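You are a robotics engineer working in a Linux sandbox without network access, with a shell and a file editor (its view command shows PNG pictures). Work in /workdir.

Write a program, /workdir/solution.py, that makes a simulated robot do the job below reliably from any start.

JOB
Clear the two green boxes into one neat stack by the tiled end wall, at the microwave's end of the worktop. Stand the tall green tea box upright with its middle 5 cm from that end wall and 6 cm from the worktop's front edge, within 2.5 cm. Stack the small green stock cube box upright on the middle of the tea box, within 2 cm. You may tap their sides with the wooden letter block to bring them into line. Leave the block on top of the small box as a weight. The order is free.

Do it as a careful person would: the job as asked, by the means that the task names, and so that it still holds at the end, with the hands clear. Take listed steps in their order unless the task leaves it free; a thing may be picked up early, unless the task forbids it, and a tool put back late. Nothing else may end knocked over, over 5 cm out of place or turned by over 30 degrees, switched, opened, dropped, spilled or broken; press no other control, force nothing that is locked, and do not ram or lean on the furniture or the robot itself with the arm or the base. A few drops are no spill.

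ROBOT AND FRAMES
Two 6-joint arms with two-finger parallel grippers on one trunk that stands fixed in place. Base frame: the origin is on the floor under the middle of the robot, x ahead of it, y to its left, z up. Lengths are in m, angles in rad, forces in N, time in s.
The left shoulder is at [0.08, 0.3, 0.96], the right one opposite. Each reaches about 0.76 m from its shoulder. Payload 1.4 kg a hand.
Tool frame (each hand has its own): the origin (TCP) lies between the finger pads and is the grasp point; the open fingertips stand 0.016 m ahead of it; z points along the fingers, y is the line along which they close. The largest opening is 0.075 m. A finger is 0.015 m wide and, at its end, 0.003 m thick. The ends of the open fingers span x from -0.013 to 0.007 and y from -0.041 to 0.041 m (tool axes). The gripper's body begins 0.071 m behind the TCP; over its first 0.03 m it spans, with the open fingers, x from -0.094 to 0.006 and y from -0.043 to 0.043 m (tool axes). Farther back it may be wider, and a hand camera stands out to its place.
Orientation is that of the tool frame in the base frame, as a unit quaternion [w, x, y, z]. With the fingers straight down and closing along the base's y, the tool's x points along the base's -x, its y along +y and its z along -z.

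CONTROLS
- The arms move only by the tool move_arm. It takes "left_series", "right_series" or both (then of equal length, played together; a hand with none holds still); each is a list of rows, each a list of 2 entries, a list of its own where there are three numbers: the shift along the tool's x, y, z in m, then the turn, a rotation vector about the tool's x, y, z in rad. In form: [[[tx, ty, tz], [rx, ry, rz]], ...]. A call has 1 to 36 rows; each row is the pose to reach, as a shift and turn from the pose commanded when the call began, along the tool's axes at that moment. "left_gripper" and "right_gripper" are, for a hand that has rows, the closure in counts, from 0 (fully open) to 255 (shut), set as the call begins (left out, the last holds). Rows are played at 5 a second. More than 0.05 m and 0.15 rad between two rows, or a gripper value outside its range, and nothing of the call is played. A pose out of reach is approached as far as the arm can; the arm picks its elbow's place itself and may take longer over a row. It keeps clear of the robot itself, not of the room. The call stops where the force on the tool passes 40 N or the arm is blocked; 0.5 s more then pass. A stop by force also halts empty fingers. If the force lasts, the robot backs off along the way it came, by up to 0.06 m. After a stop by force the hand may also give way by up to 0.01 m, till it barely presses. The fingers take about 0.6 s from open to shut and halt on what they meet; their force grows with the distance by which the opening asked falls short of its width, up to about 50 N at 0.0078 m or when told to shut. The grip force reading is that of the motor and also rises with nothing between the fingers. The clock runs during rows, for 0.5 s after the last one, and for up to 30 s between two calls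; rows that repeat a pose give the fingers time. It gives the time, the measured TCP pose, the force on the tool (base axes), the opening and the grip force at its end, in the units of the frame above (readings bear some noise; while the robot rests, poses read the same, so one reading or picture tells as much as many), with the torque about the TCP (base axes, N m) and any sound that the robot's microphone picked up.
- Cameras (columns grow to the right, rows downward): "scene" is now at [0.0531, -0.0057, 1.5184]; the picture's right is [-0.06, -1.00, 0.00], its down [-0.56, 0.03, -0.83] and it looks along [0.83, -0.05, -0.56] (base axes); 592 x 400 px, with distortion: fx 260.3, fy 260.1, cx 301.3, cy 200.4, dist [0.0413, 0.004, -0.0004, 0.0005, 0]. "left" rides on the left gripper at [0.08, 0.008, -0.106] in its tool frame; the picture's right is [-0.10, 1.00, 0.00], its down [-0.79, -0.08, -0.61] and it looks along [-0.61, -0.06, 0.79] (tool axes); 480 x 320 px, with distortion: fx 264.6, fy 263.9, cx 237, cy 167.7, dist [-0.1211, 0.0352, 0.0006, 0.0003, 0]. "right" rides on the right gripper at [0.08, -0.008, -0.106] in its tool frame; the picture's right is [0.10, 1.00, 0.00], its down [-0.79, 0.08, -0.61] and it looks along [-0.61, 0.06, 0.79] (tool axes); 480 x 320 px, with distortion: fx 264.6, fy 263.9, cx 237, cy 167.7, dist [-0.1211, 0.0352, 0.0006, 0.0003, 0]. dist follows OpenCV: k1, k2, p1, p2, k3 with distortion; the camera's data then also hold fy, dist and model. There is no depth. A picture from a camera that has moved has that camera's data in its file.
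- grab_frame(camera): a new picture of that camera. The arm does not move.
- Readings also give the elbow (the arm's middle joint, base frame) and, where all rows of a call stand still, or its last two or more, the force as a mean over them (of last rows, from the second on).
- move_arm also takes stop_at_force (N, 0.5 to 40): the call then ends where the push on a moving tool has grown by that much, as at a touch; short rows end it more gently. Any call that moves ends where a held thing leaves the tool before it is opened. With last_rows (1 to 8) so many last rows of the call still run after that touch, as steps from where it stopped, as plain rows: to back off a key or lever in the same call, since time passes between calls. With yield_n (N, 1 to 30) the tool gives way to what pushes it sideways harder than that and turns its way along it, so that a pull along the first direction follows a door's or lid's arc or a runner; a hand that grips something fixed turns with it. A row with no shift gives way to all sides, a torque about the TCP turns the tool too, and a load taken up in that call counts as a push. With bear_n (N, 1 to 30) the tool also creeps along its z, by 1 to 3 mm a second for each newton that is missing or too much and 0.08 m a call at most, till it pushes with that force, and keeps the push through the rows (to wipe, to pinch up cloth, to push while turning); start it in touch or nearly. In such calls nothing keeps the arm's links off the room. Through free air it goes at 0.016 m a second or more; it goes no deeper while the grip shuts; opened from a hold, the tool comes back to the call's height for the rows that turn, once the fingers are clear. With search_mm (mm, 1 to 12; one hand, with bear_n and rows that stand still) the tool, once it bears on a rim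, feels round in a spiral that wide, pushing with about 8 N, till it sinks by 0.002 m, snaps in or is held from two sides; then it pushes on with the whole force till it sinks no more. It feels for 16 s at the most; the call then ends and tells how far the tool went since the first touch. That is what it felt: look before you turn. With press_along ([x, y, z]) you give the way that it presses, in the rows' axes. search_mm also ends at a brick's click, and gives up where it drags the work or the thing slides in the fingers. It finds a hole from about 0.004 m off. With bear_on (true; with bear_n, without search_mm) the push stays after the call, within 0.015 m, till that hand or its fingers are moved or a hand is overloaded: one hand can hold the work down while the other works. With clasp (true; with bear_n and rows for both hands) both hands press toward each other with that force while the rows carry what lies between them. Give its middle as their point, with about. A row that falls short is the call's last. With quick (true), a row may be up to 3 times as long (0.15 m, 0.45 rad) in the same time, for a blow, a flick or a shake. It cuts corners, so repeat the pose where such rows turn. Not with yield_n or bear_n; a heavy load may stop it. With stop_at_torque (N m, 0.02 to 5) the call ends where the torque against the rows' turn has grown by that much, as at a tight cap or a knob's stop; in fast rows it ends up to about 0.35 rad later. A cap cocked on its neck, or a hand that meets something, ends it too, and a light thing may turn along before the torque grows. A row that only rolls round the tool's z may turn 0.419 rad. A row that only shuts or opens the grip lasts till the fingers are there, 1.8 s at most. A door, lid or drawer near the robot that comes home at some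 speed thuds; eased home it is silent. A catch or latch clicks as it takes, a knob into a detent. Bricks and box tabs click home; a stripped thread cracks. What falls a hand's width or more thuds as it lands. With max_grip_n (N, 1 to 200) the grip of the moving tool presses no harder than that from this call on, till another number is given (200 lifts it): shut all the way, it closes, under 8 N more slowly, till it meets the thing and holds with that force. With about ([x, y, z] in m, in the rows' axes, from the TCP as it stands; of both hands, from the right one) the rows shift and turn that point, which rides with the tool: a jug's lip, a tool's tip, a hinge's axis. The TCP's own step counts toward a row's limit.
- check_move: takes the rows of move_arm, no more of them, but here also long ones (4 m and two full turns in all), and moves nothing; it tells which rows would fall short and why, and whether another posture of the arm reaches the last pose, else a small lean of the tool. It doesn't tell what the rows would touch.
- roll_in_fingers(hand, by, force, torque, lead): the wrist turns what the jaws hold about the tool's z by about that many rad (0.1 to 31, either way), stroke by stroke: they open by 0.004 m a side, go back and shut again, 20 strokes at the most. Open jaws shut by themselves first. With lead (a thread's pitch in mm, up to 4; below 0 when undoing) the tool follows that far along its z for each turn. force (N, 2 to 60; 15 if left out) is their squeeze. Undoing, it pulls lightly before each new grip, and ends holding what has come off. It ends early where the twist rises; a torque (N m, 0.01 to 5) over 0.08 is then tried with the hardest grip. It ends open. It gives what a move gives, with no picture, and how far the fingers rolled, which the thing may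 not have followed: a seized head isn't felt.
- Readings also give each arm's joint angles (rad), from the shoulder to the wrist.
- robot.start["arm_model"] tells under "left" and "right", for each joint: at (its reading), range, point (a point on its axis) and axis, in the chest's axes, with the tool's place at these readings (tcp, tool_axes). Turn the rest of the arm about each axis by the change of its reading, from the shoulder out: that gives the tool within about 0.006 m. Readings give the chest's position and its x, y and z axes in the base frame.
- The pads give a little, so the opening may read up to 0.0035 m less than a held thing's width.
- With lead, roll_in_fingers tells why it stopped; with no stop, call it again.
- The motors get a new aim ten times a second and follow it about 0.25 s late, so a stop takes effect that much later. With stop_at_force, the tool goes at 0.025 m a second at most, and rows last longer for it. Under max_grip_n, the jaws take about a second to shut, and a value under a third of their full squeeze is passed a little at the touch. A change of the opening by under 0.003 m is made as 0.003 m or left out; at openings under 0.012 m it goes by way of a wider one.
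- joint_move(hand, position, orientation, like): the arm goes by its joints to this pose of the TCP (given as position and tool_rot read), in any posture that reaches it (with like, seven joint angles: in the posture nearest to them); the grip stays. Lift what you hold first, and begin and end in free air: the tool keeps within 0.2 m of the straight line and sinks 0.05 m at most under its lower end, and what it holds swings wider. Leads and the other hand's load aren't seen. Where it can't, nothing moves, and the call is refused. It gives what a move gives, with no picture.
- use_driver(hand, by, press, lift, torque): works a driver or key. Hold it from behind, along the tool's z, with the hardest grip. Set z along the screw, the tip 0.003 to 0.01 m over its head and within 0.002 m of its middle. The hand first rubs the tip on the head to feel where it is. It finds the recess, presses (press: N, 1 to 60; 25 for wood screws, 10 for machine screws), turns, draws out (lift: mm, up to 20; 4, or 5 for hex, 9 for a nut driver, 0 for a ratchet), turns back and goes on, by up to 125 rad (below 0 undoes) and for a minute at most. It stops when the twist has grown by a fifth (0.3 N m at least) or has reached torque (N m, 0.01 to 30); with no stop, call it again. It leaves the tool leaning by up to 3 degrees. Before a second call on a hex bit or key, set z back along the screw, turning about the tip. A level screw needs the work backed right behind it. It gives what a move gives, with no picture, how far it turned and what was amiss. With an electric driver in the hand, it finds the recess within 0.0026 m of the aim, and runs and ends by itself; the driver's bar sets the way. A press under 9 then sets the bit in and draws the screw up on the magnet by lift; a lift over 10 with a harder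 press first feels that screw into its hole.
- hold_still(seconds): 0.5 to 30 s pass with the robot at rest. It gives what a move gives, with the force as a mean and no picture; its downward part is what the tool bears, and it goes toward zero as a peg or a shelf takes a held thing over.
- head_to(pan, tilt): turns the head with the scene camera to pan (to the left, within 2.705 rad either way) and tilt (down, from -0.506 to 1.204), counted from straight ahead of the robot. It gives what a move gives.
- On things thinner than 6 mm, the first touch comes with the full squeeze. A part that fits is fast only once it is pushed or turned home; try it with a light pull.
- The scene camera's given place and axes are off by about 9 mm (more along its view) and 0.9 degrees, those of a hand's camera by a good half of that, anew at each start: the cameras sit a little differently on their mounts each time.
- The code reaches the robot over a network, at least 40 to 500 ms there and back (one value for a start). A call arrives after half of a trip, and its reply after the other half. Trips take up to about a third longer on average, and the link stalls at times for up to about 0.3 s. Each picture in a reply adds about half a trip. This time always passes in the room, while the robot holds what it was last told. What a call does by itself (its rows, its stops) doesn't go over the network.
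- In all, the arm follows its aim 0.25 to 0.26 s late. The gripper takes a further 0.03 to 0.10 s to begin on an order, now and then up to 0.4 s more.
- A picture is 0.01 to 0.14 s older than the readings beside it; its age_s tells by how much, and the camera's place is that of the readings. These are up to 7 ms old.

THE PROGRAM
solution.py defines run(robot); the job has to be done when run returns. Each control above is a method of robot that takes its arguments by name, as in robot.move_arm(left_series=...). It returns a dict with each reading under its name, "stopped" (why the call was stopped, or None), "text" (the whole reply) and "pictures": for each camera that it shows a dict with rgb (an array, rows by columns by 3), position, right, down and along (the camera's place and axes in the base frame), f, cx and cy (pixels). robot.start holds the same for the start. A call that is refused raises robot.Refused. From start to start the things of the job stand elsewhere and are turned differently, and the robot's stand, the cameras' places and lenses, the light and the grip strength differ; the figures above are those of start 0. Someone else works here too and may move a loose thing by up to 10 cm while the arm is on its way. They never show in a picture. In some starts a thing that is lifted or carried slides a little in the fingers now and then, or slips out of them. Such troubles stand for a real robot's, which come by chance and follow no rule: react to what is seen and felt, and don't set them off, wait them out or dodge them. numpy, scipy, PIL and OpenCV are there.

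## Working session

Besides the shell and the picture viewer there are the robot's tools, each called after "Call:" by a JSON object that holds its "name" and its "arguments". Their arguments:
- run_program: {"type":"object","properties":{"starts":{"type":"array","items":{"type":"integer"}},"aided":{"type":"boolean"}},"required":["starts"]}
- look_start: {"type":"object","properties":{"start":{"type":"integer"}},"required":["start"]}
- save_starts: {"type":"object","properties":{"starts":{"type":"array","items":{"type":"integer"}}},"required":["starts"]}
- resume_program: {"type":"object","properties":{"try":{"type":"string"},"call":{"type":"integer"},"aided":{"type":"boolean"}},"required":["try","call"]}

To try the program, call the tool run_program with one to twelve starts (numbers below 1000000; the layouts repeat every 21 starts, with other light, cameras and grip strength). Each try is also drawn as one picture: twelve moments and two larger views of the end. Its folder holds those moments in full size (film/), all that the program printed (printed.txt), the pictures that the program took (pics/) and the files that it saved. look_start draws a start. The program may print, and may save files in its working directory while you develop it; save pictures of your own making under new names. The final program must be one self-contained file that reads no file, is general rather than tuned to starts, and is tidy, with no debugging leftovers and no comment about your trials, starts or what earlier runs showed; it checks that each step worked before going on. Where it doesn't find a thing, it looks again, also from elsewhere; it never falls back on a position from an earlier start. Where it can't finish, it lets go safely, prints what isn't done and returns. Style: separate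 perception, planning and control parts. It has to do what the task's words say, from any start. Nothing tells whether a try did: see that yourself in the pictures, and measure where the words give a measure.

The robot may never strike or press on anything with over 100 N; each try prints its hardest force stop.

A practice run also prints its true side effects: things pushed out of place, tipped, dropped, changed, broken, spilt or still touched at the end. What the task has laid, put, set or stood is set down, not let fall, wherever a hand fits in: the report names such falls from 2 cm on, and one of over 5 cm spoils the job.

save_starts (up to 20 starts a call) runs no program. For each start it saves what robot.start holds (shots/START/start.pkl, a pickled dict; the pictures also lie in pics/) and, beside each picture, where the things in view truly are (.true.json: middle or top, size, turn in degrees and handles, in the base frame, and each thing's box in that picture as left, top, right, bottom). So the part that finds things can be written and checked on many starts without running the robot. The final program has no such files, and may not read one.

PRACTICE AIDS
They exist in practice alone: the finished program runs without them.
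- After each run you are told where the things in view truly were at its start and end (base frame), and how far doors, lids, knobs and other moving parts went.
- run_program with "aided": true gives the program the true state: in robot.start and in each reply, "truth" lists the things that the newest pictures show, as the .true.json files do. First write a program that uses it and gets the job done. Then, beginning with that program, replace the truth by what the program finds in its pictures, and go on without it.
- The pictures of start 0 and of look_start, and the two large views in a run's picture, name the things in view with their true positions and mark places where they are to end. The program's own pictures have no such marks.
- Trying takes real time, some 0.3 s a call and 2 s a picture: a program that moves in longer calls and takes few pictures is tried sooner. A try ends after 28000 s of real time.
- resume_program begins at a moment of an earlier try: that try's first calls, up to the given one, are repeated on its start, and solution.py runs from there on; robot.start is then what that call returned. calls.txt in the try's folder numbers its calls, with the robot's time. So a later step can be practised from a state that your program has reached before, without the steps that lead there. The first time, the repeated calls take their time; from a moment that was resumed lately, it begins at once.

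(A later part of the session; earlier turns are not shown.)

```bash
cd /workdir; cat src/c_world.py
```

```text
def yaws_of(rotation, period):
    return [turn(Z * yaw * DEG) @ rotation for yaw in range(0, period, 10)]


# For each face that a thing may stand on, its own first, the turns that look different.
RESTING_TURNS = {
    "tea": [yaws_of(turn(tilt * DEG), 180) for tilt in (0 * X, 90 * X, 90 * Y)],
    "stock": [yaws_of(turn(tilt * DEG), period)
              for tilt, period in ((0 * X, 180), (180 * X, 180), (90 * X, 360), (90 * Y, 360))],
    "block": [yaws_of(np.eye(3), 90)],
}
CARRIERS = {"tea": [], "stock": ["tea"], "block": ["tea", "stock"]}


def arm_groups(hand):
    return [hand + " joints", hand + " fixed", hand + " wander"]


class World:
    """What the pictures have shown: the things, the worktop's corner, and how cameras and arms err."""

    FOUND, FOUND_ON_WOOD = 0.5, 0.78
    SUPPORTED, SURE = 0.6, 0.73
    SURPRISING = 30
    WANDER = np.array([0.002] * 3 + [0.5 * DEG] * 3)

    def __init__(self, readings, openings):
        self.estimate = Estimate()
        self.estimate.reset("scene", [0.006, 0.006, 0.012] + [0.65 * DEG] * 3)
        self.forget_corner()
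        for hand in HANDS:
            self.estimate.reset(hand + " mount", [0.003, 0.003, 0.007] + [0.5 * DEG] * 3)
            self.estimate.reset(hand + " joints", np.array([0.9, 1.2, 1.2, 2.2, 1.7, 2.0]) * DEG)
            self.estimate.reset(hand + " fixed", [0.003] * 3 + [0.6 * DEG] * 3)
            self.estimate.reset(hand + " wander", self.WANDER)
        self.mounts, self.calibrated = {}, set()
        self.turns, self.holders = {}, {}
        self.readings = readings
        self.note_arms(readings, openings)

    # ---- the current belief

    def corner(self, state=None):
        return np.append(self.estimate.get("corner", state), TOP)

    def knows(self, name):
        return name in self.turns

    def own_pose(self, name, state=None):
        """A thing's pose in the base frame or, while it is held, in the tool's frame."""
        value = self.estimate.get(name, state)
        return frame(turn(value[3:]) @ self.turns[name], value[:3])

    def pose(self, name, state=None):
        own = self.own_pose(name, state)
        return self.tool(self.holders[name], state) @ own if name in self.holders else own

    def loose_things(self):
        return {name: self.pose(name) for name in self.turns if name not in self.holders}

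    def tool(self, hand, state=None):
        """Where a tool truly is."""
        return self.readings[hand] @ self.arm_error(hand, self.levers[hand], state)

    def arm_error(self, hand, levers, state=None):
        """The true tool pose in the frame of the pose that the arm reads."""
        joints, fixed, wander = (self.estimate.get(group, state) for group in arm_groups(hand))
        return twist(joints @ levers + fixed + wander)

    def reading_for(self, hand, tool):
        """What the arm will read when its tool truly has this pose."""
        reading = tool
        for _ in range(2):
            reading = tool @ inverse(self.arm_error(hand, joint_levers(hand, reading)))
        return reading

    def mount(self, hand, state=None):
        return self.mounts[hand] @ twist(self.estimate.get(hand + " mount", state))

    # ---- changes

    def note_arms(self, readings, openings):
        """Takes in new readings. The farther an arm has gone, the less is known of its small errors."""
        for hand in HANDS:
            before, now = self.readings[hand], readings[hand]
            travel = distance_between(before, now) / 0.2 + angle_between(before, now) / 0.7
            self.estimate.fade(hand + " wander", math.exp(-travel - 0.02), self.WANDER)
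        self.readings, self.openings = readings, openings
        self.levers = {hand: joint_levers(hand, readings[hand]) for hand in HANDS}

    def doubt_arm(self, hand):
        self.estimate.loosen(hand + " joints", np.full(6, 0.5 * DEG))

    def note_head_turn(self):
        self.estimate.loosen("scene", [0.001] * 3 + [0.4 * DEG] * 3)

    def put(self, name, pose, spread):
        self.forget(name)
        self.turns[name] = pose[:3, :3]
        self.estimate.reset(name, spread, np.append(pose[:3, 3], np.zeros(3)))

    def put_resting(self, name, pose, shift_spread, turn_spread):
        self.put(name, pose, [shift_spread, shift_spread, 0.0005, 0.002, 0.002, turn_spread])

    def put_held(self, name, hand):
        """The fingers have shut on a thing, which centres it and squares it to them."""
        pose = inverse(self.tool(hand)) @ self.pose(name)
        self.put_in_fingers(name, hand, squared(pose, Y), 0.002, 1.5 * DEG)

    def put_in_fingers(self, name, hand, pose, shift_spread, pitch_spread):
        self.put(name, shifted(pose, -Y * pose[1, 3]),
                 [shift_spread, 0.001, shift_spread, 1.5 * DEG, pitch_spread, 1.5 * DEG])
        self.holders[name] = hand

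    def forget(self, name):
        self.turns.pop(name, None)
        self.holders.pop(name, None)

    def forget_corner(self):
        self.estimate.reset("corner", [0.1, 0.1], [0.5, -0.5])
        self.corner_found = False

    # ---- views

    def view(self, camera, data):
        picture = Picture(data)
        if camera not in HANDS:
            bodies = [body for hand in HANDS for body in arm_bodies(hand, self.tool(hand), self.openings[hand])]
            return View(self, picture, None, ["scene"],
                        lambda state: picture.given_pose @ twist(self.estimate.get("scene", state)), bodies)
        self.mounts.setdefault(camera, inverse(self.readings[camera]) @ picture.given_pose)
        if camera not in self.calibrated and camera not in self.holders.values() and self.openings[camera] > 0.05:
            self.calibrate_mount(camera, picture, self.openings[camera])
        bodies = [apply(self.tool(camera), body) for body in hand_bodies(self.openings[camera])]
        return View(self, picture, camera, arm_groups(camera) + [camera + " mount"],
                    lambda state: self.tool(camera, state) @ self.mount(camera, state), bodies)

    def calibrate_mount(self, hand, picture, opening):
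        """Finds how a hand's camera sits from the outline of its own fingers."""
        matcher = Matcher(picture, finger_lines(opening), picture.cover([], 0))
        poses = [shifted(inverse(self.mount(hand)), Z * depth) for depth in np.arange(-0.021, 0.022, 0.003)]
        match = matcher.search(poses, 22)
        fit = fit_outlines(self.estimate, [Track("fingers", [hand + " mount"], lambda s: inverse(self.mount(hand, s)),
                                                 matcher, poses[match.index], match.shift)])
        if fit.support["fingers"] > 0.72 and fit.surprise < self.SURPRISING:
            self.estimate.accept(fit)
            self.calibrated.add(hand)


class View:
    """One picture, and the ways to learn about the world from it."""

    def __init__(self, world, picture, hand, groups, camera_of, robot_bodies):
        self.world, self.estimate, self.picture, self.hand = world, world.estimate, picture, hand
        self.groups, self.camera_of, self.seen = groups, camera_of, set()
        self.screens = [apply(self.from_base(), body) for body in robot_bodies]

    def from_base(self, state=None):
        return inverse(self.camera_of(state))

    def subject(self, name):
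        """A model, the groups that its pose in the camera depends on, and that pose as a function."""
        world = self.world
        if name in ("edge", "wall"):
            return (FRONT_EDGE if name == "edge" else WALL_FOOT, self.groups + ["corner"],
                    lambda state: self.from_base(state) @ frame(None, world.corner(state)))
        groups = {name, *self.groups, *(arm_groups(world.holders[name]) if name in world.holders else ())}
        return Cuboid(name), sorted(groups), lambda state: self.from_base(state) @ world.pose(name, state)

    def matcher(self, name, model, depth):
        """A matcher that leaves out the robot and things in front, and expects no outline against the other box."""
        in_front, behind, margin = list(self.screens), [], 3 if self.hand else 2
        if name in SIZES and self.camera_of(None)[2, 3] < TOP + FRONT_FACE[:, 2].max():
            in_front.append(apply(self.from_base(), self.world.corner() + FRONT_FACE))
        for other in self.world.turns.keys() - {name}:
            pose = self.from_base() @ self.world.pose(other)
            if pose[2, 3] < depth or {name, other} == {"tea", "stock"}:
                (in_front if pose[2, 3] < depth else behind).append(apply(pose, corners(SIZES[other])))
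        return Matcher(self.picture, model, self.picture.cover(in_front, margin), self.picture.cover(behind, margin))

    def would_show(self, name, share):
        """Whether that share of a thing's outline would be in plain view, were it where it is believed to be."""
        model, _, pose_of = self.subject(name)
        pose = pose_of(None)
        samples = sample_outline(self.picture, model, pose, 7)
        if samples is None or pose[2, 3] < 0.05 or not self.picture.holds(self.picture.project(pose[None, :3, 3]))[0]:
            return False
        return self.matcher(name, model, pose[2, 3]).visible_share(samples.pixels) > share

    def track(self, name, leeway=0.0):
        """Searches near the expected place, and up to leeway (m) beyond what the belief allows."""
        model, groups, pose_of = self.subject(name)
        pose = pose_of(None)
        samples = sample_outline(self.picture, model, pose, 7)
        if samples is None or len(samples.points) < 6:
            return None
        middle = samples.points.mean(axis=0, keepdims=True) if model.hue is None else np.zeros((1, 3))
        centre = apply(pose, middle)[0]
        if centre[2] < 0.05:
            return None
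        matcher = self.matcher(name, model, np.inf if model.hue is None else centre[2])
        visible = matcher.visible_share(samples.pixels)
        if visible < 0.25:
            return None
        spread = self.estimate.spread(groups, lambda state: np.append(
            apply(pose_of(state), middle), turn_vector(pose_of(state) @ inverse(pose))))
        sight = centre / np.linalg.norm(centre)
        reach = (3 * spread[:2].max() + leeway) * self.picture.focal[0] / centre[2] + 3
        upright = self.from_base()[:3, 2]
        if model.hue is None:
            guesses = [[frame(turn(sight * roll)) @ pose for roll in ladder(2.5 * spread[5], DEG)]]
        elif self.hand and self.world.holders.get(name) == self.hand:
            guesses, reach = [[shifted(pose, sight * depth) for depth in ladder(0.004, 0.004)]], 7
        else:
            guesses = [[shifted(turned(pose, upright * yaw), sight * depth)
                        for yaw in ladder(2 * np.linalg.norm(spread[3:] * upright), 9 * DEG)]
                       for depth in ladder(2.5 * spread[2] + leeway, 0.035 * centre[2])]
        matches = [matcher.search(poses, reach) for poses in guesses]
        best = max(match.score for match in matches)
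        if best < World.FOUND * (0.3 + 0.7 * visible):
            return None
        rivals = [Track(name, groups, pose_of, matcher, poses[match.index], match.shift)
                  for poses, match in zip(guesses, matches) if match.score >= best - (0.05 if self.hand else 0)]
        return max(rivals, key=self.credit) if len(rivals) > 1 else rivals[0]

    def reseat(self, name):
        """Notes how far a thing has slid down in the fingers of this camera's hand."""
        model, _, pose_of = self.subject(name)
        pose, seats = pose_of(None), []
        matcher = self.matcher(name, model, pose[2, 3])
        sight, upright = pose[:3, 3] / np.linalg.norm(pose[:3, 3]), self.from_base()[:3, 2]
        for drop in np.arange(-4, 12) * 0.003:
            poses = [shifted(pose, sight * depth - upright * drop) for depth in ladder(0.012 if drop else 0.004, 0.004)]
            match = matcher.search(poses, 7)
            support = matcher.edges(poses[match.index], match.shift, 3.5)[2]
            seats.append((match.score + support - 0.15 * bool(drop), drop, poses[match.index]))
        _, drop, seat = max(seats, key=lambda entry: entry[0])
        if drop > 0:
            self.world.put_in_fingers(name, self.hand, self.world.mount(self.hand) @ seat, 0.003, 3 * DEG)

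    def credit(self, track):
        """How well a match stands up to being fitted."""
        fit = fit_outlines(self.estimate, [track])
        return fit.support[track.name] - min(fit.surprise, 100) / 200

    def learn(self, focus=()):
        """Fits all that is where it is expected. Things in focus are sought more widely, and may have
        shifted. Returns the names of what was seen."""
        for name in focus:
            if self.hand and self.world.holders.get(name) == self.hand:
                self.reseat(name)
        before = self.estimate.snapshot()
        tracks = []
        for name in ["edge", *focus, *(other for other in self.world.turns if other not in focus), "wall"]:
            track = None if name in self.seen else self.track(name, 0.012 if name in focus else 0.0)
            if track:
                tracks.append(track)
                if name == "edge" or self.hand and name in focus:
                    fit = fit_outlines(self.estimate, [track])
                    if fit.surprise < World.SURPRISING:
                        self.estimate.accept(fit)
        self.estimate.accept(before)
        loosened = False
        while tracks:
            fit = fit_outlines(self.estimate, tracks)
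            strict = focus if loosened else [name for name in focus if self.hand and name not in self.world.holders]
            margins = {name: support - (World.SURE if name in strict else World.SUPPORTED)
                       for name, support in fit.support.items()}
            worst = min(tracks, key=lambda track: margins[track.name])
            if fit.surprise < World.SURPRISING and margins[worst.name] > 0:
                self.estimate.accept(fit)
                self.seen |= {track.name for track in tracks}
                return self.seen
            doubted = [track.name for track in tracks if track.name in focus]
            if doubted and not loosened and (worst.name in focus or fit.surprise >= World.SURPRISING):
                for name in doubted:
                    self.loosen(name)
                loosened = True
            else:
                tracks = [track for track in tracks if track is not worst]
        self.estimate.accept(before)
        return self.seen

    def loosen(self, name):
        if name in self.world.holders:
            down = -self.world.tool(self.world.holders[name])[2, :3]
            self.estimate.loosen(name, [0.004, 0, 0.004, 0, 4 * DEG, 0])
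            self.estimate.loosen_along(name, np.append(0.012 * down, np.zeros(3)))
        else:
            self.estimate.loosen(name, [0.015, 0.015, 0, 0, 0, 10 * DEG])

    def find_corner(self):
        """Sweeps the front edge and then the foot of the end wall through the picture."""
        for index, (name, way) in enumerate((("edge", X), ("wall", Y))):
            model, groups, pose_of = self.subject(name)
            matcher = self.matcher(name, model, np.inf)
            start, axis = pose_of(None), self.from_base()[:3, :3] @ way
            poses = [shifted(start, axis * step) for step in ladder(0.2, 0.005)]
            match = matcher.search(poses, 1)
            fit = fit_outlines(self.estimate, [Track(name, groups, pose_of, matcher, poses[match.index], match.shift)])
            if match.score < World.FOUND or fit.support[name] < World.SUPPORTED:
                self.world.forget_corner()
                return
            self.estimate.accept(fit)
        self.seen |= {"edge", "wall"}
        self.world.corner_found = True

    def telling_colour(self, name, hidden):
        """A mask of the green of the boxes, or of the red of the block's letters."""
        layers = self.picture.layers
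        if name == "block":
            wood = np.maximum(cv2.blur(layers["red"], (41, 41)), np.percentile(layers["red"], 90))
            mask = (layers["red"] > wood + 0.08) & (layers["blue"] > -0.4)
        else:
            mask = self.picture.hues["green"] > 0.3
        return cv2.morphologyEx((mask & (hidden == 0)).astype(np.uint8), cv2.MORPH_CLOSE, np.ones((5, 5), np.uint8))

    def places(self, name):
        """Groups of points, on the worktop and on other things, where this one could be standing."""
        ahead, along = np.mgrid[0:0.26:0.01, 0.01:1.1:0.01].reshape(2, -1)
        free = (ahead < 0.2) | (along > 0.44)
        groups = [np.column_stack([ahead, along, 0 * ahead])[free] + self.world.corner()]
        for other, pose in self.world.loose_things().items():
            if other in CARRIERS[name]:
                groups.append((pose[:3, 3] + Z * half_height(other, pose))[None])
        return groups

    def find(self, name):
        """Searches the whole worktop for a thing whose place is not known."""
        self.world.forget(name)
        model, camera = Cuboid(name), self.from_base()
        matcher = self.matcher(name, model, 0.0)
        colour = self.telling_colour(name, matcher.hidden)
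        best = (World.FOUND_ON_WOOD if name == "block" else World.FOUND, None)

        def has_colour(pose):
            outline = self.picture.cover([apply(self.from_base() @ pose, corners(model.size))], 0)
            return (outline & colour).sum() > 0.02 * outline.sum()

        for (middle, radius), places in itertools.product(patches(colour, 5 if name == "block" else 25),
                                                          self.places(name)):
            seen = apply(camera, places + Z * model.size[2] / 2)
            size = model.size.max() * self.picture.focal[0] / np.maximum(seen[:, 2], 0.05)
            miss = np.linalg.norm(self.picture.project(seen) - middle, axis=1)
            near = np.flatnonzero((miss < 0.6 * size + radius) & (seen[:, 2] > 0.1) & (radius > 0.1 * size))
            depths = np.round(np.log(seen[near, 2]) / (0.08 if self.hand else 10))
            for depth, (tipped, turns) in itertools.product(set(depths), enumerate(RESTING_TURNS[name])):
                index = min(near[depths == depth], key=lambda i: miss[i])
                score, pose = self.scan(name, matcher, turns, places[index], radius + 0.4 * size[index])
                if has_colour(pose) and np.linalg.norm((places - pose[:3, 3])[:, :2], axis=1).min() < 0.035:
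                    best = max(best, (score - 0.03 * bool(tipped), pose), key=lambda entry: entry[0])
        if best[1] is not None:
            self.world.put_resting(name, best[1], 0.01, 6 * DEG)
            if name not in self.learn([name]) or not has_colour(self.world.pose(name)):
                self.world.forget(name)
                self.seen.discard(name)

    def scan(self, name, matcher, turns, place, reach):
        """The best pose near a place, among these turns, and its score."""
        camera, support = self.from_base(), place[2]
        for reach in (reach, 4):
            poses = [resting(name, frame(rotation, place), support) for rotation in turns]
            match = matcher.search([camera @ pose for pose in poses], reach)
            centre = poses[match.index][:3, 3]
            pixels = self.picture.project(apply(camera, centre + 0.001 * np.array([0 * X, X, Y])))
            slopes = (pixels[1:] - pixels[0]).T / 0.001
            place = centre + np.append(np.linalg.lstsq(slopes, match.shift, rcond=0.25)[0], 0)
        return match.score, resting(name, frame(turns[match.index], place), support)
```

```bash
cd /workdir; cat src/b_vision.py; cat dev/sum.sh; cat src/z_record.py
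```

```text
# =====================================================================================
# Perception: pictures, models of what they show, and matching the two
# =====================================================================================

Segment = namedtuple("Segment", "start end outward cue")
Samples = namedtuple("Samples", "points pixels normals cues segments")
Match = namedtuple("Match", "score index shift")

# An edge cue lists the colour layers that may drop outward across it, and a drop that counts.
EDGE_CUES = {
    "green": (("green", 0.06),),
    "solid": (("solid", 0.06),),
    "label": (("pale", 0.05),),
    "wood": (("warm", 0.04),),
    "tiles": (("broad", 0.06),),
    "dark": (("dark", 0.07),),
    "beige": (("blue", 0.012), ("warm", 0.04)),
    "plain": (("bare", 0.012), ("broad", 0.04), ("light", 0.04)),
}


class Picture:
    """One camera picture, its lens and the colour layers drawn from it."""

    def __init__(self, data):
        axes = np.array([data["right"], data["down"], data["along"]], float).T
        self.given_pose = frame(turn(turn_vector(axes)), data["position"])
        self.focal = np.array([data["f"], data.get("fy", data["f"])])
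        self.centre = np.array([data["cx"], data["cy"]])
        self.distortion = data.get("dist", np.zeros(5))
        self.height, self.width = data["rgb"].shape[:2]
        smooth = cv2.GaussianBlur(data["rgb"].astype(np.float32), (0, 0), 0.8)
        red, green, blue = cv2.split(np.log(smooth + 15))
        greenness = np.clip(green - red - 2 * np.maximum(blue - green - 0.1, 0), -0.2, 0.5)
        self.layers = {
            "green": greenness,
            "solid": cv2.morphologyEx(greenness, cv2.MORPH_CLOSE, np.ones((17, 17), np.uint8)),
            "pale": np.clip(blue - red, -0.6, -0.05),
            "warm": np.clip(red - blue, 0.05, 0.55),
            "broad": cv2.morphologyEx(np.maximum(red - blue, 0.15), cv2.MORPH_OPEN, np.ones((7, 7), np.uint8)),
            "blue": np.minimum(blue - green, -0.05),
            "bare": cv2.morphologyEx(np.minimum(blue - green, -0.05), cv2.MORPH_OPEN, np.ones((9, 9), np.uint8)),
            "red": red - green,
            "dark": -(red + green + blue) / 3,
            "light": cv2.morphologyEx(red, cv2.MORPH_CLOSE, np.ones((11, 11), np.uint8)),
        }
        self.slopes = {
            name: np.dstack([cv2.Sobel(layer, cv2.CV_32F, 1, 0), cv2.Sobel(layer, cv2.CV_32F, 0, 1)]) / 8
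            for name, layer in self.layers.items()
        }
        self.hues = {
            "green": np.clip((self.layers["green"] - 0.27) / 0.12, -1, 1),
            "warm": np.clip((red - blue - 0.12) / 0.1, -1, 1),
        }

    def project(self, points):
        """Pixels of points given in the camera's frame."""
        x, y = (points[:, :2] / np.maximum(points[:, 2:], 1e-3)).T
        k1, k2, p1, p2, k3 = self.distortion
        r2 = np.minimum(x * x + y * y, 3.0)
        gain = 1 + r2 * (k1 + r2 * (k2 + r2 * k3))
        bent = np.column_stack([x * gain + 2 * p1 * x * y + p2 * (r2 + 2 * x * x),
                                y * gain + 2 * p2 * x * y + p1 * (r2 + 2 * y * y)])
        return bent * self.focal + self.centre

    def holds(self, pixels, border=3):
        return ((pixels >= border) & (pixels < (self.width - border, self.height - border))).all(axis=-1)

    def cover(self, bodies, margin):
        """A mask of the convex bodies, each given by its corners in the camera's frame."""
        mask = np.zeros((self.height, self.width), np.uint8)
        for body in bodies:
            a, b = np.triu_indices(len(body), 1)
            to_near_plane = np.clip((0.021 - body[a, 2]) / (body[b, 2] - body[a, 2] + 1e-12), 0, 1)
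            shares = np.vstack([np.linspace(0 * a, 1, 5), to_near_plane])
            points = (body[a] + shares[:, :, None] * (body[b] - body[a])).reshape(-1, 3)
            points = points[points[:, 2] > 0.02]
            if len(points) > 2:
                pixels = self.project(points).round().astype(np.int32)
                cv2.fillConvexPoly(mask, cv2.convexHull(pixels), 1)
        return cv2.dilate(mask, np.ones((2 * margin + 1, 2 * margin + 1), np.uint8))


def read_at(image, pixels):
    """An image's values at an array of pixels, of any shape."""
    spots = pixels.reshape(1, -1, 2).astype(np.float32)
    values = cv2.remap(image, spots, None, cv2.INTER_LINEAR, borderMode=cv2.BORDER_REPLICATE)
    return values.reshape(pixels.shape[:-1] + image.shape[2:])


def patches(mask, least_area):
    """The middles and radii of a mask's connected parts."""
    _, _, stats, middles = cv2.connectedComponentsWithStats(mask)
    return [(middle, max(stat[2:4]) / 2) for stat, middle in zip(stats[1:], middles[1:]) if stat[4] > least_area]


class Lines:
    """A model that is nothing but fixed line segments."""

    hue = None

    def __init__(self, segments, slack):
        self.fixed, self.slack = segments, slack

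    def segments(self, eye):
        return self.fixed


class Cuboid:
    """A box or block: its outline, and the hue to expect on and around it."""

    def __init__(self, name):
        self.size = SIZES[name]
        self.printed = name != "block"
        self.slack = 0.0004 if self.printed else 0.0007
        self.hue = "green" if self.printed else "warm"
        self.cues = ("green", "solid") if self.printed else ("beige", "plain")      # from afar, from near by

    def facing(self, eye):
        return [(axis, side) for axis in range(3) for side in (-1, 1) if side * eye[axis] > self.size[axis] / 2]

    def segments(self, eye):
        seen, axes, found = self.facing(eye), np.eye(3), []
        usual = self.cues[int(np.linalg.norm(eye) < 0.2)]
        for (axis, side), other, way in itertools.product(seen, range(3), (-1, 1)):
            if other != axis and (other, way) not in seen:
                middle = (side * axes[axis] + way * axes[other]) * self.size / 2
                half = axes[3 - axis - other] * self.size * 0.42
                cue = "label" if self.printed and (axis, other, way) == (1, 2, -1) else usual
                found.append(Segment(middle - half, middle + half, way * axes[other], cue))
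        return found

    def spots(self, eye):
        """Points on the faces in view, with the hue expected there: +1 has it, -1 lacks it."""
        points, signs = [], []
        for axis, side in self.facing(eye):
            normal = side * np.eye(3)[axis]
            sight = eye - normal * self.size / 2
            slant = normal @ sight / np.linalg.norm(sight)
            if slant < 0.2:
                continue
            layout = FACE_PRINTS[axis] if self.printed else BLOCK_FACE
            for across, up, sign in layout[::1 if slant > 0.45 else 2]:
                points.append(np.insert([across, up], axis, side / 2) * self.size)
                signs.append(sign)
        return np.array(points).reshape(-1, 3), np.array(signs)


# Spots on a box's narrow side, wide side and lid: across, up (shares of the face), green or not.
FACE_PRINTS = (
    [(a, u, 1) for u in (0.05, 0.2) for a in (-0.35, 0, 0.35)] + [(a, -0.28, -1) for a in (-0.2, 0, 0.2)],
    [(a, u, 1) for u in (0.4, -0.15) for a in (-0.42, 0.42)]
    + [(a, u, -1) for u in (-0.44, -0.3) for a in (-0.24, 0.24)] + [(0, -0.44, -1)],
    [(a, u, 1) for u in (-0.28, 0.28) for a in (-0.28, 0.28)] + [(0, 0, 1)],
)
BLOCK_FACE = [(a, u, 1) for u in (-0.39, 0, 0.39) for a in (-0.39, 0, 0.39)]


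def sample_outline(picture, model, pose, spacing):
    """Points along a model's outline as the camera would see them with the model at this pose."""
    share = np.linspace(0, 1, 64)[:, None]
    parts = []
    for index, segment in enumerate(model.segments(inverse(pose)[:3, 3])):
        points = segment.start + share * (segment.end - segment.start)
        seen = apply(pose, points)
        pixels = picture.project(seen)
        inside = np.flatnonzero(picture.holds(pixels) & (seen[:, 2] > 0.03))
        if len(inside) < 2:
            continue
        along = np.gradient(pixels, axis=0)[inside]
        run = np.cumsum(np.linalg.norm(along, axis=1))
        count = int(np.clip(run[-1] / spacing + 0.5, 1, 24))
        pick = np.searchsorted(run, (np.arange(count) + 0.5) / count * run[-1])
        along, pick = along[pick], inside[pick]
        normals = along[:, ::-1] * (1, -1) / (np.linalg.norm(along, axis=1, keepdims=True) + 1e-9)
        out = picture.project(seen[pick] + 0.001 * pose[:3, :3] @ segment.outward) - pixels[pick]
        normals *= np.where((normals * out).sum(axis=1, keepdims=True) < 0, -1, 1)
        parts.append((points[pick], pixels[pick], normals, np.full(count, segment.cue, "U5"), np.full(count, index)))
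    return Samples(*map(np.concatenate, zip(*parts))) if parts else None


class Matcher:
    """Finds a model in one picture. Nothing of it shows on the covered pixels, and no outline on the hidden ones."""

    PAD = 64
    HIDDEN_SCORE = 0.3

    def __init__(self, picture, model, covered, backdrop=0):
        self.picture, self.model, self.covered, self.hidden = picture, model, covered, covered | backdrop
        self.maps = {}

    def padded(self, image, mask, neutral):
        return np.pad(np.where(mask, np.float32(neutral), image), self.PAD, constant_values=neutral)

    def visible_share(self, pixels):
        return (read_at(self.hidden, pixels) == 0).mean()

    def edge_map(self, cue, direction):
        if (cue, direction) not in self.maps:
            normal = np.array([np.cos(direction * np.pi / 8), np.sin(direction * np.pi / 8)], np.float32)
            strength = np.max([-(self.picture.slopes[layer] @ normal) / drop for layer, drop in EDGE_CUES[cue]], axis=0)
            strength = cv2.GaussianBlur(np.maximum(strength, 0), (0, 0), 0.7)
            self.maps[cue, direction] = self.padded(strength ** 2 / (strength ** 2 + 0.4), self.hidden,
                                                    self.HIDDEN_SCORE)
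        return self.maps[cue, direction]

    def hue_map(self):
        if "hue" not in self.maps:
            self.maps["hue"] = self.padded(self.picture.hues[self.model.hue], self.covered, 0)
        return self.maps["hue"]

    def spacing(self, pose):
        if self.model.hue is None:
            return 7
        return max(2.5, self.model.size.sum() / 18 * self.picture.focal[0] / max(pose[2, 3], 0.05))

    def scores(self, pose, reach):
        """How well the model fits, for each shift in the picture of up to reach pixels."""
        def around(image, pixel):
            column, row = np.round(pixel).astype(int) + self.PAD
            return image[row - reach:row + reach + 1, column - reach:column + reach + 1]

        samples = sample_outline(self.picture, self.model, pose, self.spacing(pose))
        if samples is None:
            return None
        directions = np.round(np.arctan2(*samples.normals.T[::-1]) / (np.pi / 8)).astype(int) % 16
        total = sum(around(self.edge_map(cue, direction), pixel)
                    for cue, direction, pixel in zip(samples.cues, directions, samples.pixels))
        total = (total + 2 * self.HIDDEN_SCORE) / (len(directions) + 2)
        if self.model.hue is not None:
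            points, signs = self.model.spots(inverse(pose)[:3, 3])
            pixels = self.picture.project(apply(pose, points))
            inside = self.picture.holds(pixels)
            agreement = sum(sign * around(self.hue_map(), pixel) for sign, pixel in zip(signs[inside], pixels[inside]))
            total = total + 0.4 * (agreement / max(len(signs), 1) - 0.7)
        return total

    def search(self, poses, reach):
        """The best of these poses and its best shift in the picture."""
        reach = int(min(reach, self.PAD))
        steps = np.arange(-reach, reach + 1) / reach
        penalty = 0.04 * (steps[:, None] ** 2 + steps ** 2)
        best = Match(-1, 0, np.zeros(2))
        for index, pose in enumerate(poses):
            scores = self.scores(pose, reach)
            if scores is not None:
                row, column = np.unravel_index(np.argmax(scores - penalty), scores.shape)
                score = scores[row, column] - penalty[row, column]
                if score > best.score:
                    best = Match(score, index, np.array([column, row]) - reach)
        return best

    def edges(self, pose, shift=0, reach=2.5):
        """The picture's edges next to the model's outline: the samples moved onto them, their noise,
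        and the share of the unhidden outline that has such an edge."""
        samples = sample_outline(self.picture, self.model, pose, 0.6 * self.spacing(pose))
        if samples is None:
            return None, None, 0
        depths = apply(pose, samples.points)[:, 2]
        offsets = ladder(reach * max(1, 0.13 / np.median(depths)) + 0.5, 0.25)
        lanes = (samples.pixels + shift)[:, None] + offsets[:, None] * samples.normals[:, None]
        strength = np.zeros(lanes.shape[:2])
        for cue in set(samples.cues):
            for layer, drop in EDGE_CUES[cue]:
                fall = -(read_at(self.picture.slopes[layer], lanes) * samples.normals[:, None]).sum(axis=2) / drop
                strength = np.maximum(strength, fall * (samples.cues == cue)[:, None])
        strength = cv2.GaussianBlur(strength, (7, 1), 1.5)
        peak, rows = strength.argmax(axis=1), np.arange(len(lanes))
        free = self.picture.holds(lanes[rows, peak]) & (read_at(self.hidden, samples.pixels + shift) == 0)
        good = free & (strength[rows, peak] > 0.6) & (peak > 0) & (peak < len(offsets) - 1)
        if good.sum() < 5:
            return None, None, 0
        found = Samples(*(part[good] for part in samples._replace(pixels=lanes[rows, peak])))
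        blur = np.hypot(0.4, self.model.slack * self.picture.focal[0] / depths[good])
        sharing = np.bincount(found.segments)[found.segments]
        return found, blur * np.sqrt(np.maximum(sharing / 2, 1)), good.sum() / free.sum()


class Estimate:
    """A Gaussian belief over named groups of numbers."""

    def __init__(self):
        self.mean, self.covariance, self.slots = np.zeros(0), np.zeros((0, 0)), {}

    def reset(self, name, spread, value=0.0):
        """Starts a group anew, independent of all else."""
        if name not in self.slots:
            self.slots[name] = np.arange(len(self.mean), len(self.mean) + len(spread))
            self.mean = np.pad(self.mean, (0, len(spread)))
            self.covariance = np.pad(self.covariance, (0, len(spread)))
        slot = self.slots[name]
        self.mean[slot] = value
        self.covariance[slot, :] = self.covariance[:, slot] = 0
        self.loosen(name, spread)

    def loosen(self, name, spread):
        self.covariance[self.slots[name], self.slots[name]] += np.square(spread)

    def loosen_along(self, name, step):
        self.covariance[np.ix_(self.slots[name], self.slots[name])] += np.outer(step, step)

    def fade(self, name, keep, spread):
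        """Lets a group drift back toward zero and its usual spread."""
        scale = np.ones(len(self.mean))
        scale[self.slots[name]] = keep
        self.mean, self.covariance = self.mean * scale, self.covariance * np.outer(scale, scale)
        self.loosen(name, spread * math.sqrt(1 - keep ** 2))

    def snapshot(self):
        return Fit(self.mean.copy(), self.covariance.copy(), 0.0, {})

    def accept(self, fit):
        self.mean, self.covariance = fit.state.copy(), (fit.covariance + fit.covariance.T) / 2

    def get(self, name, state=None):
        return (self.mean if state is None else state)[self.slots[name]]

    def slopes(self, names, function, state):
        """A function's value and its derivatives by the numbers of the named groups."""
        value = function(state)
        slopes = np.zeros((len(value), len(state)))
        for index in np.concatenate([self.slots[name] for name in names]):
            nudged = state.copy()
            nudged[index] += 1e-5
            slopes[:, index] = (function(nudged) - value) / 1e-5
        return value, slopes

    def spread(self, names, function):
        slopes = self.slopes(names, function, self.mean)[1]
        return np.sqrt(np.diag(slopes @ self.covariance @ slopes.T))

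    def solve(self, names, errors, noise, state, outlier):
        """One Gauss-Newton step from state toward zero errors: the new state, its covariance,
        and how surprising it is."""
        value, slopes = self.slopes(names, errors, state)
        noise = noise * np.sqrt(1 + (value / outlier) ** 2)
        coupling = slopes @ self.covariance
        weights = np.linalg.inv(coupling @ slopes.T + np.diag(noise ** 2))
        pull = weights @ (slopes @ (state - self.mean) - value)
        surprise = pull @ coupling @ slopes.T @ pull
        return self.mean + coupling.T @ pull, self.covariance - coupling.T @ weights @ coupling, surprise


Track = namedtuple("Track", "name groups pose_of matcher pose shift")
Fit = namedtuple("Fit", "state covariance surprise support")


def fit_outlines(estimate, tracks):
    """Refines the matches of one picture together. A track's pose_of(state) is its model's pose in the
    camera and depends on its groups; its pose and shift tell where the search found it."""
    state, groups, surprises = estimate.mean, sorted({group for track in tracks for group in track.groups}), []
    for reach, outliers in ((3.5, (1e3, 4.0, 2.0)), (2.5, (1.5, 1.0)), (2.0, (1.0,))):
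        edges = [track.matcher.edges(track.pose, track.shift, reach) for track in tracks]
        seen = [(track, found, noise) for track, (found, noise, _) in zip(tracks, edges) if found]
        support = {track.name: edge[2] for track, edge in zip(tracks, edges)}
        if not seen:
            return Fit(estimate.mean, estimate.covariance, np.inf, support)

        def errors(trial):
            return np.concatenate([
                ((track.matcher.picture.project(apply(track.pose_of(trial), found.points)) - found.pixels)
                 * found.normals).sum(axis=1) for track, found, _ in seen])

        noises = np.concatenate([noise for _, _, noise in seen])
        for outlier in outliers:
            state, covariance, surprise = estimate.solve(groups, errors, noises, state, outlier)
            surprises.append(surprise)
        tracks = [track._replace(pose=track.pose_of(state), shift=0) for track in tracks]
    return Fit(state, covariance, max(surprises[1], surprises[-1]), support)


# One finger, in the tool's axes, with y counted outward from its pad.
FINGER_OUTER_EDGE = np.array([[0.007, 0.003, 0.015], [0.007, 0.0072, -0.012], [0.007, 0.0225, -0.05]])
FINGER_INNER_EDGE = np.array([[0.005, 0, 0.016], [-0.004, 0, 0.016], [-0.027, 0, -0.0137]])
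FINGER_BODY = np.array([[0.007, 0, 0.016], [0.007, 0.003, 0.016], [-0.005, 0, 0.016], [-0.005, 0.003, 0.016],
                        [0.007, 0.026, -0.058], [0.007, 0, -0.058], [-0.06, 0, -0.058], [-0.085, 0.026, -0.07]])
HAND_BASE = corners(np.array([0.1, 0.1, 0.04])) + (-0.042, 0, -0.083)
WRIST_BODY = corners(np.array([0.06, 0.06, 0.09])) + (-0.044, 0, -0.14)
CAMERA_STICK = corners(np.array([0.11, 0.022, 0.022])) + (0.048, 0, -0.118)


def on_finger(points, side, opening):
    return (points + Y * opening / 2) * (1, side, 1)


def finger_lines(opening):
    segments = []
    for side in (-1, 1):
        for edge, outward in ((FINGER_OUTER_EDGE, side * Y), (FINGER_INNER_EDGE, -side * Y)):
            points = on_finger(edge, side, opening)
            segments += [Segment(a, b, outward, "dark") for a, b in zip(points, points[1:])]
        tip = on_finger(np.array([[0.007, 0.0008, 0.016], [0.007, 0.0022, 0.016]]), side, opening)
        segments.append(Segment(tip[0], tip[1], X + Z, "dark"))
    return Lines(segments, 0.0003)


def hand_bodies(opening):
    return [on_finger(FINGER_BODY, side, opening) for side in (-1, 1)] + [HAND_BASE]


def arm_bodies(hand, tool, opening):
    """A hand and its arm as convex bodies in the base frame."""
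    joints = solve_arm(hand, tool).points
    links = [np.vstack([start + corners(0.06), end + corners(0.06)]) for start, end in zip(joints[1:4], joints[2:5])]
    return [apply(tool, body) for body in hand_bodies(opening) + [WRIST_BODY, CAMERA_STICK]] + links


# In a frame at the corner where the worktop's front edge meets the end wall.
FRONT_EDGE = Lines([Segment(np.array([0, a, -SLAB]), np.array([0, a + 0.24, -SLAB]), -Z, "wood")
                    for a in (0.01, 0.25, 0.49)], 0.0007)
FRONT_FACE = np.array([[0, along, height] for along in (0, 1.1) for height in (0.005, -0.1)])
WALL_FOOT = Lines([Segment(np.array([0.015, -0.004, 0]), np.array([0.19, -0.004, 0]), -Y, "tiles")], 0.001)


#!/bin/bash
# events of the runs with that prefix
for d in /workdir/runs/$1_*; do echo "== $(basename $d)"; grep -h "${2:-SETBACK\|END\|PUSH\|Error}" $d/trace.txt | sed 's/; the commanded pose is now the measured one//' | cut -c1-200; done


# ---------------------------------------------------------------- practice only
import copy, pickle, time, traceback
_KEY = {'box of peppermint tea': 'tea', 'box of stock cubes': 'stock', 'letter block a': 'block', 'door': 'door'}
class _Rec:
    def __init__(s, robot):
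        s.r = robot; s.start = robot.start; s.Refused = robot.Refused; s.T = {}; s.t = 0; s.n = 0; s.fresh = set()
        s.f = open('trace.txt', 'w'); s.looks = []; s.calls = [(0, {}, {a: b for a, b in robot.start.items() if a not in ('pictures', 'truth')})]; s.note(robot.start); s.last = robot.start
    def say(s, *a): print('%3d %5.1f' % (s.n, s.t), *a, file=s.f, flush=True)
    def note(s, r):
        s.t = r.get('time_s', s.t); s.fresh = set()
        for t in r.get('truth') or []:
            if t['name'] in _KEY: s.T[_KEY[t['name']]] = t; s.fresh.add(_KEY[t['name']])
    def __getattr__(s, name):
        f = getattr(s.r, name)
        def call(**k):
            r = f(**k); s.n += 1; s.note(r)
            if name == 'move_arm': s.last = r; s.calls.append((s.n, k, {a: b for a, b in r.items() if a not in ('pictures', 'truth')}))
            return r
        return call
def _fmt(v, k=1e3): return '[' + ' '.join('%.0f' % (x * k) for x in v) + ']'
def _errs(w, rec):
    T = rec.T; out = ''
    if 'door' not in T: return ''
    c = np.array([round(T['door']['centre'][0] - .228, 2), round(T['door']['centre'][1] - .274, 2), TOP])
    out = 'cor' + _fmt((w.corner() - c)[:2])
    for n in SIZES:
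        if w.knows(n) and n in rec.fresh:
            p = w.pose(n)
            out += ' %s%s%s %.0f' % (n[:2], '*' if n in w.holders else '', _fmt(p[:3, 3] - T[n]['centre']), wrapped(math.atan2(p[1, 0], p[0, 0]) / DEG - T[n]['yaw'], 90 if n == 'block' else 180))
    return out
def _state(w):
    d = copy.deepcopy({k: v for k, v in w.__dict__.items() if k != 'estimate'}); d['estimate'] = copy.deepcopy(w.estimate.__dict__); return d
FAULTS = []
_run = run
def run(robot):
    rec = _Rec(robot); depth = [0]; cur = {}
    def wrap(cls, name, before=None, after=None):
        f = getattr(cls, name)
        def g(self, *a, **k):
            if before: before(self, *a, **k)
            r = f(self, *a, **k)
            if after: after(self, r, *a, **k)
            return r
        setattr(cls, name, g)
    def on_view(w, camera, data):
        cur['cam'] = camera
        rec.looks.append(dict(n=rec.n, cam=camera, data=data, state=_state(w), T=copy.deepcopy(rec.T), fresh=set(rec.fresh), acts=[]))
    wrap(World, 'view', on_view)
    def learned(v, r, focus=()):
        rec.looks[-1]['acts'].append(('learn', list(focus), r))
        rec.say('  look#%d' % (len(rec.looks) - 1), cur['cam'], list(focus), '->', ','.join(sorted(r)), '|', _errs(v.world, rec))
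    wrap(View, 'learn', None, learned)
    wrap(View, 'find', lambda v, name: rec.say('  find', name))
    def followed(a, r, hand, tools, pace):
        t = a.world.tool(hand); e = tools[-1]; L = rec.last; held = [n for n, h in a.world.holders.items() if h == hand and n in rec.fresh]
        rec.say('    move', hand[0], _fmt(e[:3, 3]), 'err', _fmt(t[:3, 3] - e[:3, 3]), _fmt(turn_vector(t @ inverse(e)), 1 / DEG), 'lead', _fmt(a.aims[hand][:3, 3] - a.world.readings[hand][:3, 3]), 'F', _fmt(L[hand + '_ft_force'], 1),
                *['%s %s y%.0f t%.0f' % (n, _fmt(rec.T[n]['centre']), rec.T[n]['yaw'], rec.T[n]['tilt']) for n in held])
    wrap(Arms, 'follow', None, followed)
    wrap(Arms, 'set_opening', None, lambda a, r, hand, o, **k: rec.say('    grip', hand[0], '%.0f ->%.1f' % (o * 1e3, a.world.openings[hand] * 1e3), rec.last[hand + '_grasp_force']))
    def truth(): return ' '.join('%s%s y%.0f t%.0f' % (n[:2], _fmt(rec.T[n]['centre']), rec.T[n]['yaw'], rec.T[n]['tilt']) for n in SIZES if n in rec.T)
    def planned(w, plan):
        P = w.world.pose(plan.name)
        if isinstance(plan, Push): rec.say('PUSH', plan.name, plan.hand, 'to', _fmt(plan.outcome[:2, 3]), 'yaw %.0f' % (math.atan2(plan.outcome[1, 0], plan.outcome[0, 0]) / DEG), '|', truth())
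        else: rec.say('TRANSFER', plan.name, plan.hand, 'az%.0f p%.0f' % (azimuth_of(P @ plan.grip) / DEG, pitch_of(P @ plan.grip) / DEG), 'to', _fmt(plan.route[-1][:3, 3]), 'm%.0f' % (plan.merit * 1e3), '|', truth())
    wrap(Worker, 'transfer', planned); wrap(Worker, 'push', planned)
    for name in ('set_down', 'line_up', 'abandon', 'withdraw', 'survey'):
        wrap(Worker, name, lambda w, *a, name=name: rec.say(' ' + name))
    if FAULTS:
        import os, re
        k = int(re.findall(r'\d+', os.getcwd())[-1]) if 'start' in os.getcwd() else int(rec.start['pictures']['scene']['f'] * 1000)
        fault = [FAULTS[k % len(FAULTS)]]; rec.say('FAULT', fault, os.getcwd())
        def inject(w, plan):
            if not fault or plan.name != fault[0][0]: return
            p = w.world.pose(plan.name)
            high = p[2, 3] > 1.05; over = np.linalg.norm((p - plan.route[-1])[:2, 3]) < 0.03
            if high and over == (fault[0][1] == 'over'):
                kind = fault.pop()[2]; rec.say('INJECT', kind, truth())
                if kind == 'fake': raise Setback('injected')
                w.arms.set_opening(plan.hand, plan.width + 0.006); w.arms.set_opening(plan.hand, 0.0)
        wrap(Worker, 'check_load', inject)
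    init = Setback.__init__
    def sb(self, *a): init(self, *a); rec.say('SETBACK', *a, '|', truth())
    Setback.__init__ = sb
    t0 = time.process_time()
    try: _run(rec)
    except Exception: traceback.print_exc(file=rec.f); print(traceback.format_exc()[-600:])
    finally:
        rec.say('END', truth(), 'cpu %.0f' % (time.process_time() - t0)); pickle.dump(rec.looks, open('looks.pkl', 'wb')); pickle.dump(rec.calls, open('calls.pkl', 'wb'))
```

```bash
cd /workdir; grep -n "TRANSFER\|PUSH\|SETBACK\|END\|set_down\|line_up" runs/017_start84/trace.txt | cut -c1-220; sed -n '/line_up/,/survey/p' runs/017_start84/trace.txt | head -30 | cut -c1-200
```

```text
11:  4   6.3 TRANSFER stock right az-0 p50 to [674 -297 940] m5 | te[638 79 975] y-100 t0 st[576 -312 940] y-180 t0 bl[605 -135 930] y-53 t0
33: 25  31.8  line_up
34: 25  31.8  set_down
44: 33  44.1 TRANSFER block right az39 p52 to [681 -175 930] m3 | te[638 79 975] y-100 t0 st[670 -297 940] y-179 t0 bl[605 -135 930] y-53 t0
61: 49  65.8 SETBACK the letter block has slid in the fingers | te[638 79 975] y-100 t0 st[670 -297 940] y-179 t0 bl[674 -174 930] y-90 t0
64: 50  68.0  set_down
75: 58  81.6 PUSH tea left to [635 25] yaw 120 | te[638 79 975] y-100 t0 st[670 -297 940] y-179 t0 bl[676 -173 930] y-90 t0
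91: 72 108.0 TRANSFER tea left az-56 p70 to [590 7 975] m2 | te[645 29 975] y-57 t0 st[670 -297 940] y-179 t0 bl[676 -173 930] y-90 t0
110: 90 132.6  line_up
111: 90 132.6  set_down
121: 98 144.7 TRANSFER tea right az-1 p75 to [581 -485 975] m5 | te[593 1 975] y-1 t0 st[670 -297 940] y-179 t0 bl[676 -173 930] y-90 t0
146:122 176.6  line_up
151:126 178.5  set_down
160:133 189.9 TRANSFER stock right az1 p50 to [590 -309 940] m5 | te[580 -493 975] y-15 t0 st[670 -297 940] y-179 t0 bl[676 -173 930] y-90 t0
180:152 213.2  line_up
181:152 213.2  set_down
191:160 224.5 TRANSFER stock right az-0 p70 to [579 -491 1071] m1 | te[580 -493 975] y-15 t0 st[587 -312 940] y180 t0 bl[676 -173 930] y-90 t0
217:185 255.9  line_up
223:190 258.9  set_down
234:199 272.6 TRANSFER block right az0 p52 to [591 -188 930] m3 | te[581 -493 975] y-15 t0 st[578 -496 1070] y166 t0 bl[676 -173 930] y-90 t0
253:217 309.6  line_up
254:217 309.6  set_down
264:225 321.1 TRANSFER block right az0 p70 to [578 -494 1121] m-5 | te[581 -493 975] y-15 t0 st[578 -496 1070] y166 t0 bl[589 -192 930] y-91 t0
285:245 374.6 SETBACK the letter block has slid in the fingers | te[581 -493 975] y-15 t0 st[578 -496 1070] y166 t0 bl[624 -373 944] y-104 t1
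288:246 377.4  set_down
300:255 391.6 TRANSFER block right az-15 p70 to [578 -494 1120] m-6 | te[581 -493 975] y-15 t0 st[578 -496 1070] y166 t0 bl[624 -375 930] y-104 t0
320:275 439.8 SETBACK stopped in row 6 (right hand): the held thing left the tool; the commanded pose is now the measured one | te[581 -493 975] y-15 t0 st[578 -496 1070] y166 t0 bl[626 -376 945] y-105 t0
331:280 449.5 TRANSFER block right az33 p52 to [592 -228 930] m3 | te[581 -493 975] y-15 t0 st[578 -496 1070] y166 t0 bl[626 -376 945] y-105 t0
351:299 502.6  line_up
352:299 502.6  set_down
362:307 513.9 TRANSFER block right az1 p70 to [579 -494 1120] m-5 | te[581 -493 975] y-15 t0 st[578 -496 1070] y166 t0 bl[587 -226 930] y1 t179
380:324 565.3 SETBACK the letter block has slid in the fingers | te[581 -493 975] y-15 t0 st[578 -496 1070] y166 t0 bl[623 -371 931] y-16 t180
383:325 567.5  set_down
394:333 580.5 TRANSFER block right az-17 p70 to [579 -494 1120] m-6 | te[581 -493 975] y-15 t0 st[578 -496 1070] y166 t0 bl[623 -371 930] y-16 t180
418:356 638.8  line_up
424:361 641.2  set_down
435:370 655.7 END te[581 -493 975] y-15 t0 st[578 -496 1070] y166 t0 bl[574 -497 1120] y-15 t180 cpu 427
 25  31.8  line_up
 25  31.8  set_down
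 26  33.7     move r [663 -297 944] err [1 -0 6] [0 -1 0] lead [-1 3 -1] F [6 -1 3] stock [670 -297 940] y-179 t1
 27  34.8     move r [663 -297 944] err [2 0 5] [0 -1 -0] lead [-3 2 -10] F [4 -0 3] stock [670 -297 940] y-179 t0
 28  37.1     grip r 64 ->63.8 0.1
 29  39.5     move r [609 -298 964] err [0 1 -1] [0 0 -0] lead [0 1 8] F [6 0 1]
 30  41.2     move r [552 -297 985] err [1 1 1] [0 -0 0] lead [-4 1 2] F [5 -0 1]
 31  41.2   look#12 right ['stock'] -> block,stock | cor[2 -4] te[3 6 0] -1 st[2 -1 0] -1 bl[4 3 -0] 1
 32  44.1     move r [310 -330 960] err [1 -1 2] [-1 -1 -0] lead [-3 1 -2] F [3 1 2]
 32  44.1  survey
 90 132.6  line_up
 90 132.6  set_down
 91 134.1     move l [578 5 1005] err [0 0 6] [-1 -1 0] lead [-0 -0 -11] F [1 -1 3] tea [593 2 975] y-1 t0
 92 135.1     move l [578 5 1005] err [1 0 5] [-1 -1 0] lead [-1 0 -16] F [-3 2 2] tea [593 2 975] y-1 t0
 93 136.8     grip l 75 ->74.6 0.0
 94 139.3     move l [526 6 1024] err [-2 -1 -2] [0 0 -1] lead [-1 0 6] F [3 -4 0]
 95 141.1     move l [470 5 1049] err [1 1 5] [0 -1 1] lead [-1 -2 1] F [-2 4 -2]
 96 141.1   look#35 left ['tea'] -> block,stock,tea | cor[-1 -4] te[-5 3 0] 1 st[-0 1 0] -0 bl[-1 1 0] -0
 97 144.7     move l [310 330 960] err [-1 1 3] [1 -0 1] lead [-1 -0 -2] F [1 1 2]
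 97 144.7  survey
122 176.6  line_up
123 176.6   look#47 scene [] -> block,edge,stock | cor[-1 -3] te*[3 7 -3] 1 st[-0 1 0] 0 bl[-1 1 0] -0
124 178.5     move r [572 -482 1027] err [1 -0 2] [-0 -0 0] lead [4 1 4] F [-5 2 -2] tea [579 -493 995] y-15 t0
125 178.5   look#48 right ['tea'] -> tea | cor[-1 -3] te*[4 7 -2] 0 st[-0 1 0] 0 bl[-1 1 0] -0
126 178.5   look#49 scene [] -> block,edge,stock | cor[-1 -3] te*[4 8 -2] 0 st[-0 1 0] 0 bl[-1 1 0] -0
126 178.5  set_down
127 180.7     move r [573 -483 1007] err [1 -0 1] [-0 -0 0] lead [0 2 -7] F [1 0 2] tea [580 -493 975] y-15 t0
128 182.6     grip r 75 ->74.9 0.2
129 185.1     move r [520 -469 1021] err [0 0 2] [0 -0 -0] lead [-3 -1 1] F [5 -1 -0]
130 187.2     move r [466 -455 1049] err [1 2 3] [-0 -0 0] lead [-1 -3 5] F [-0 2 -2]
```

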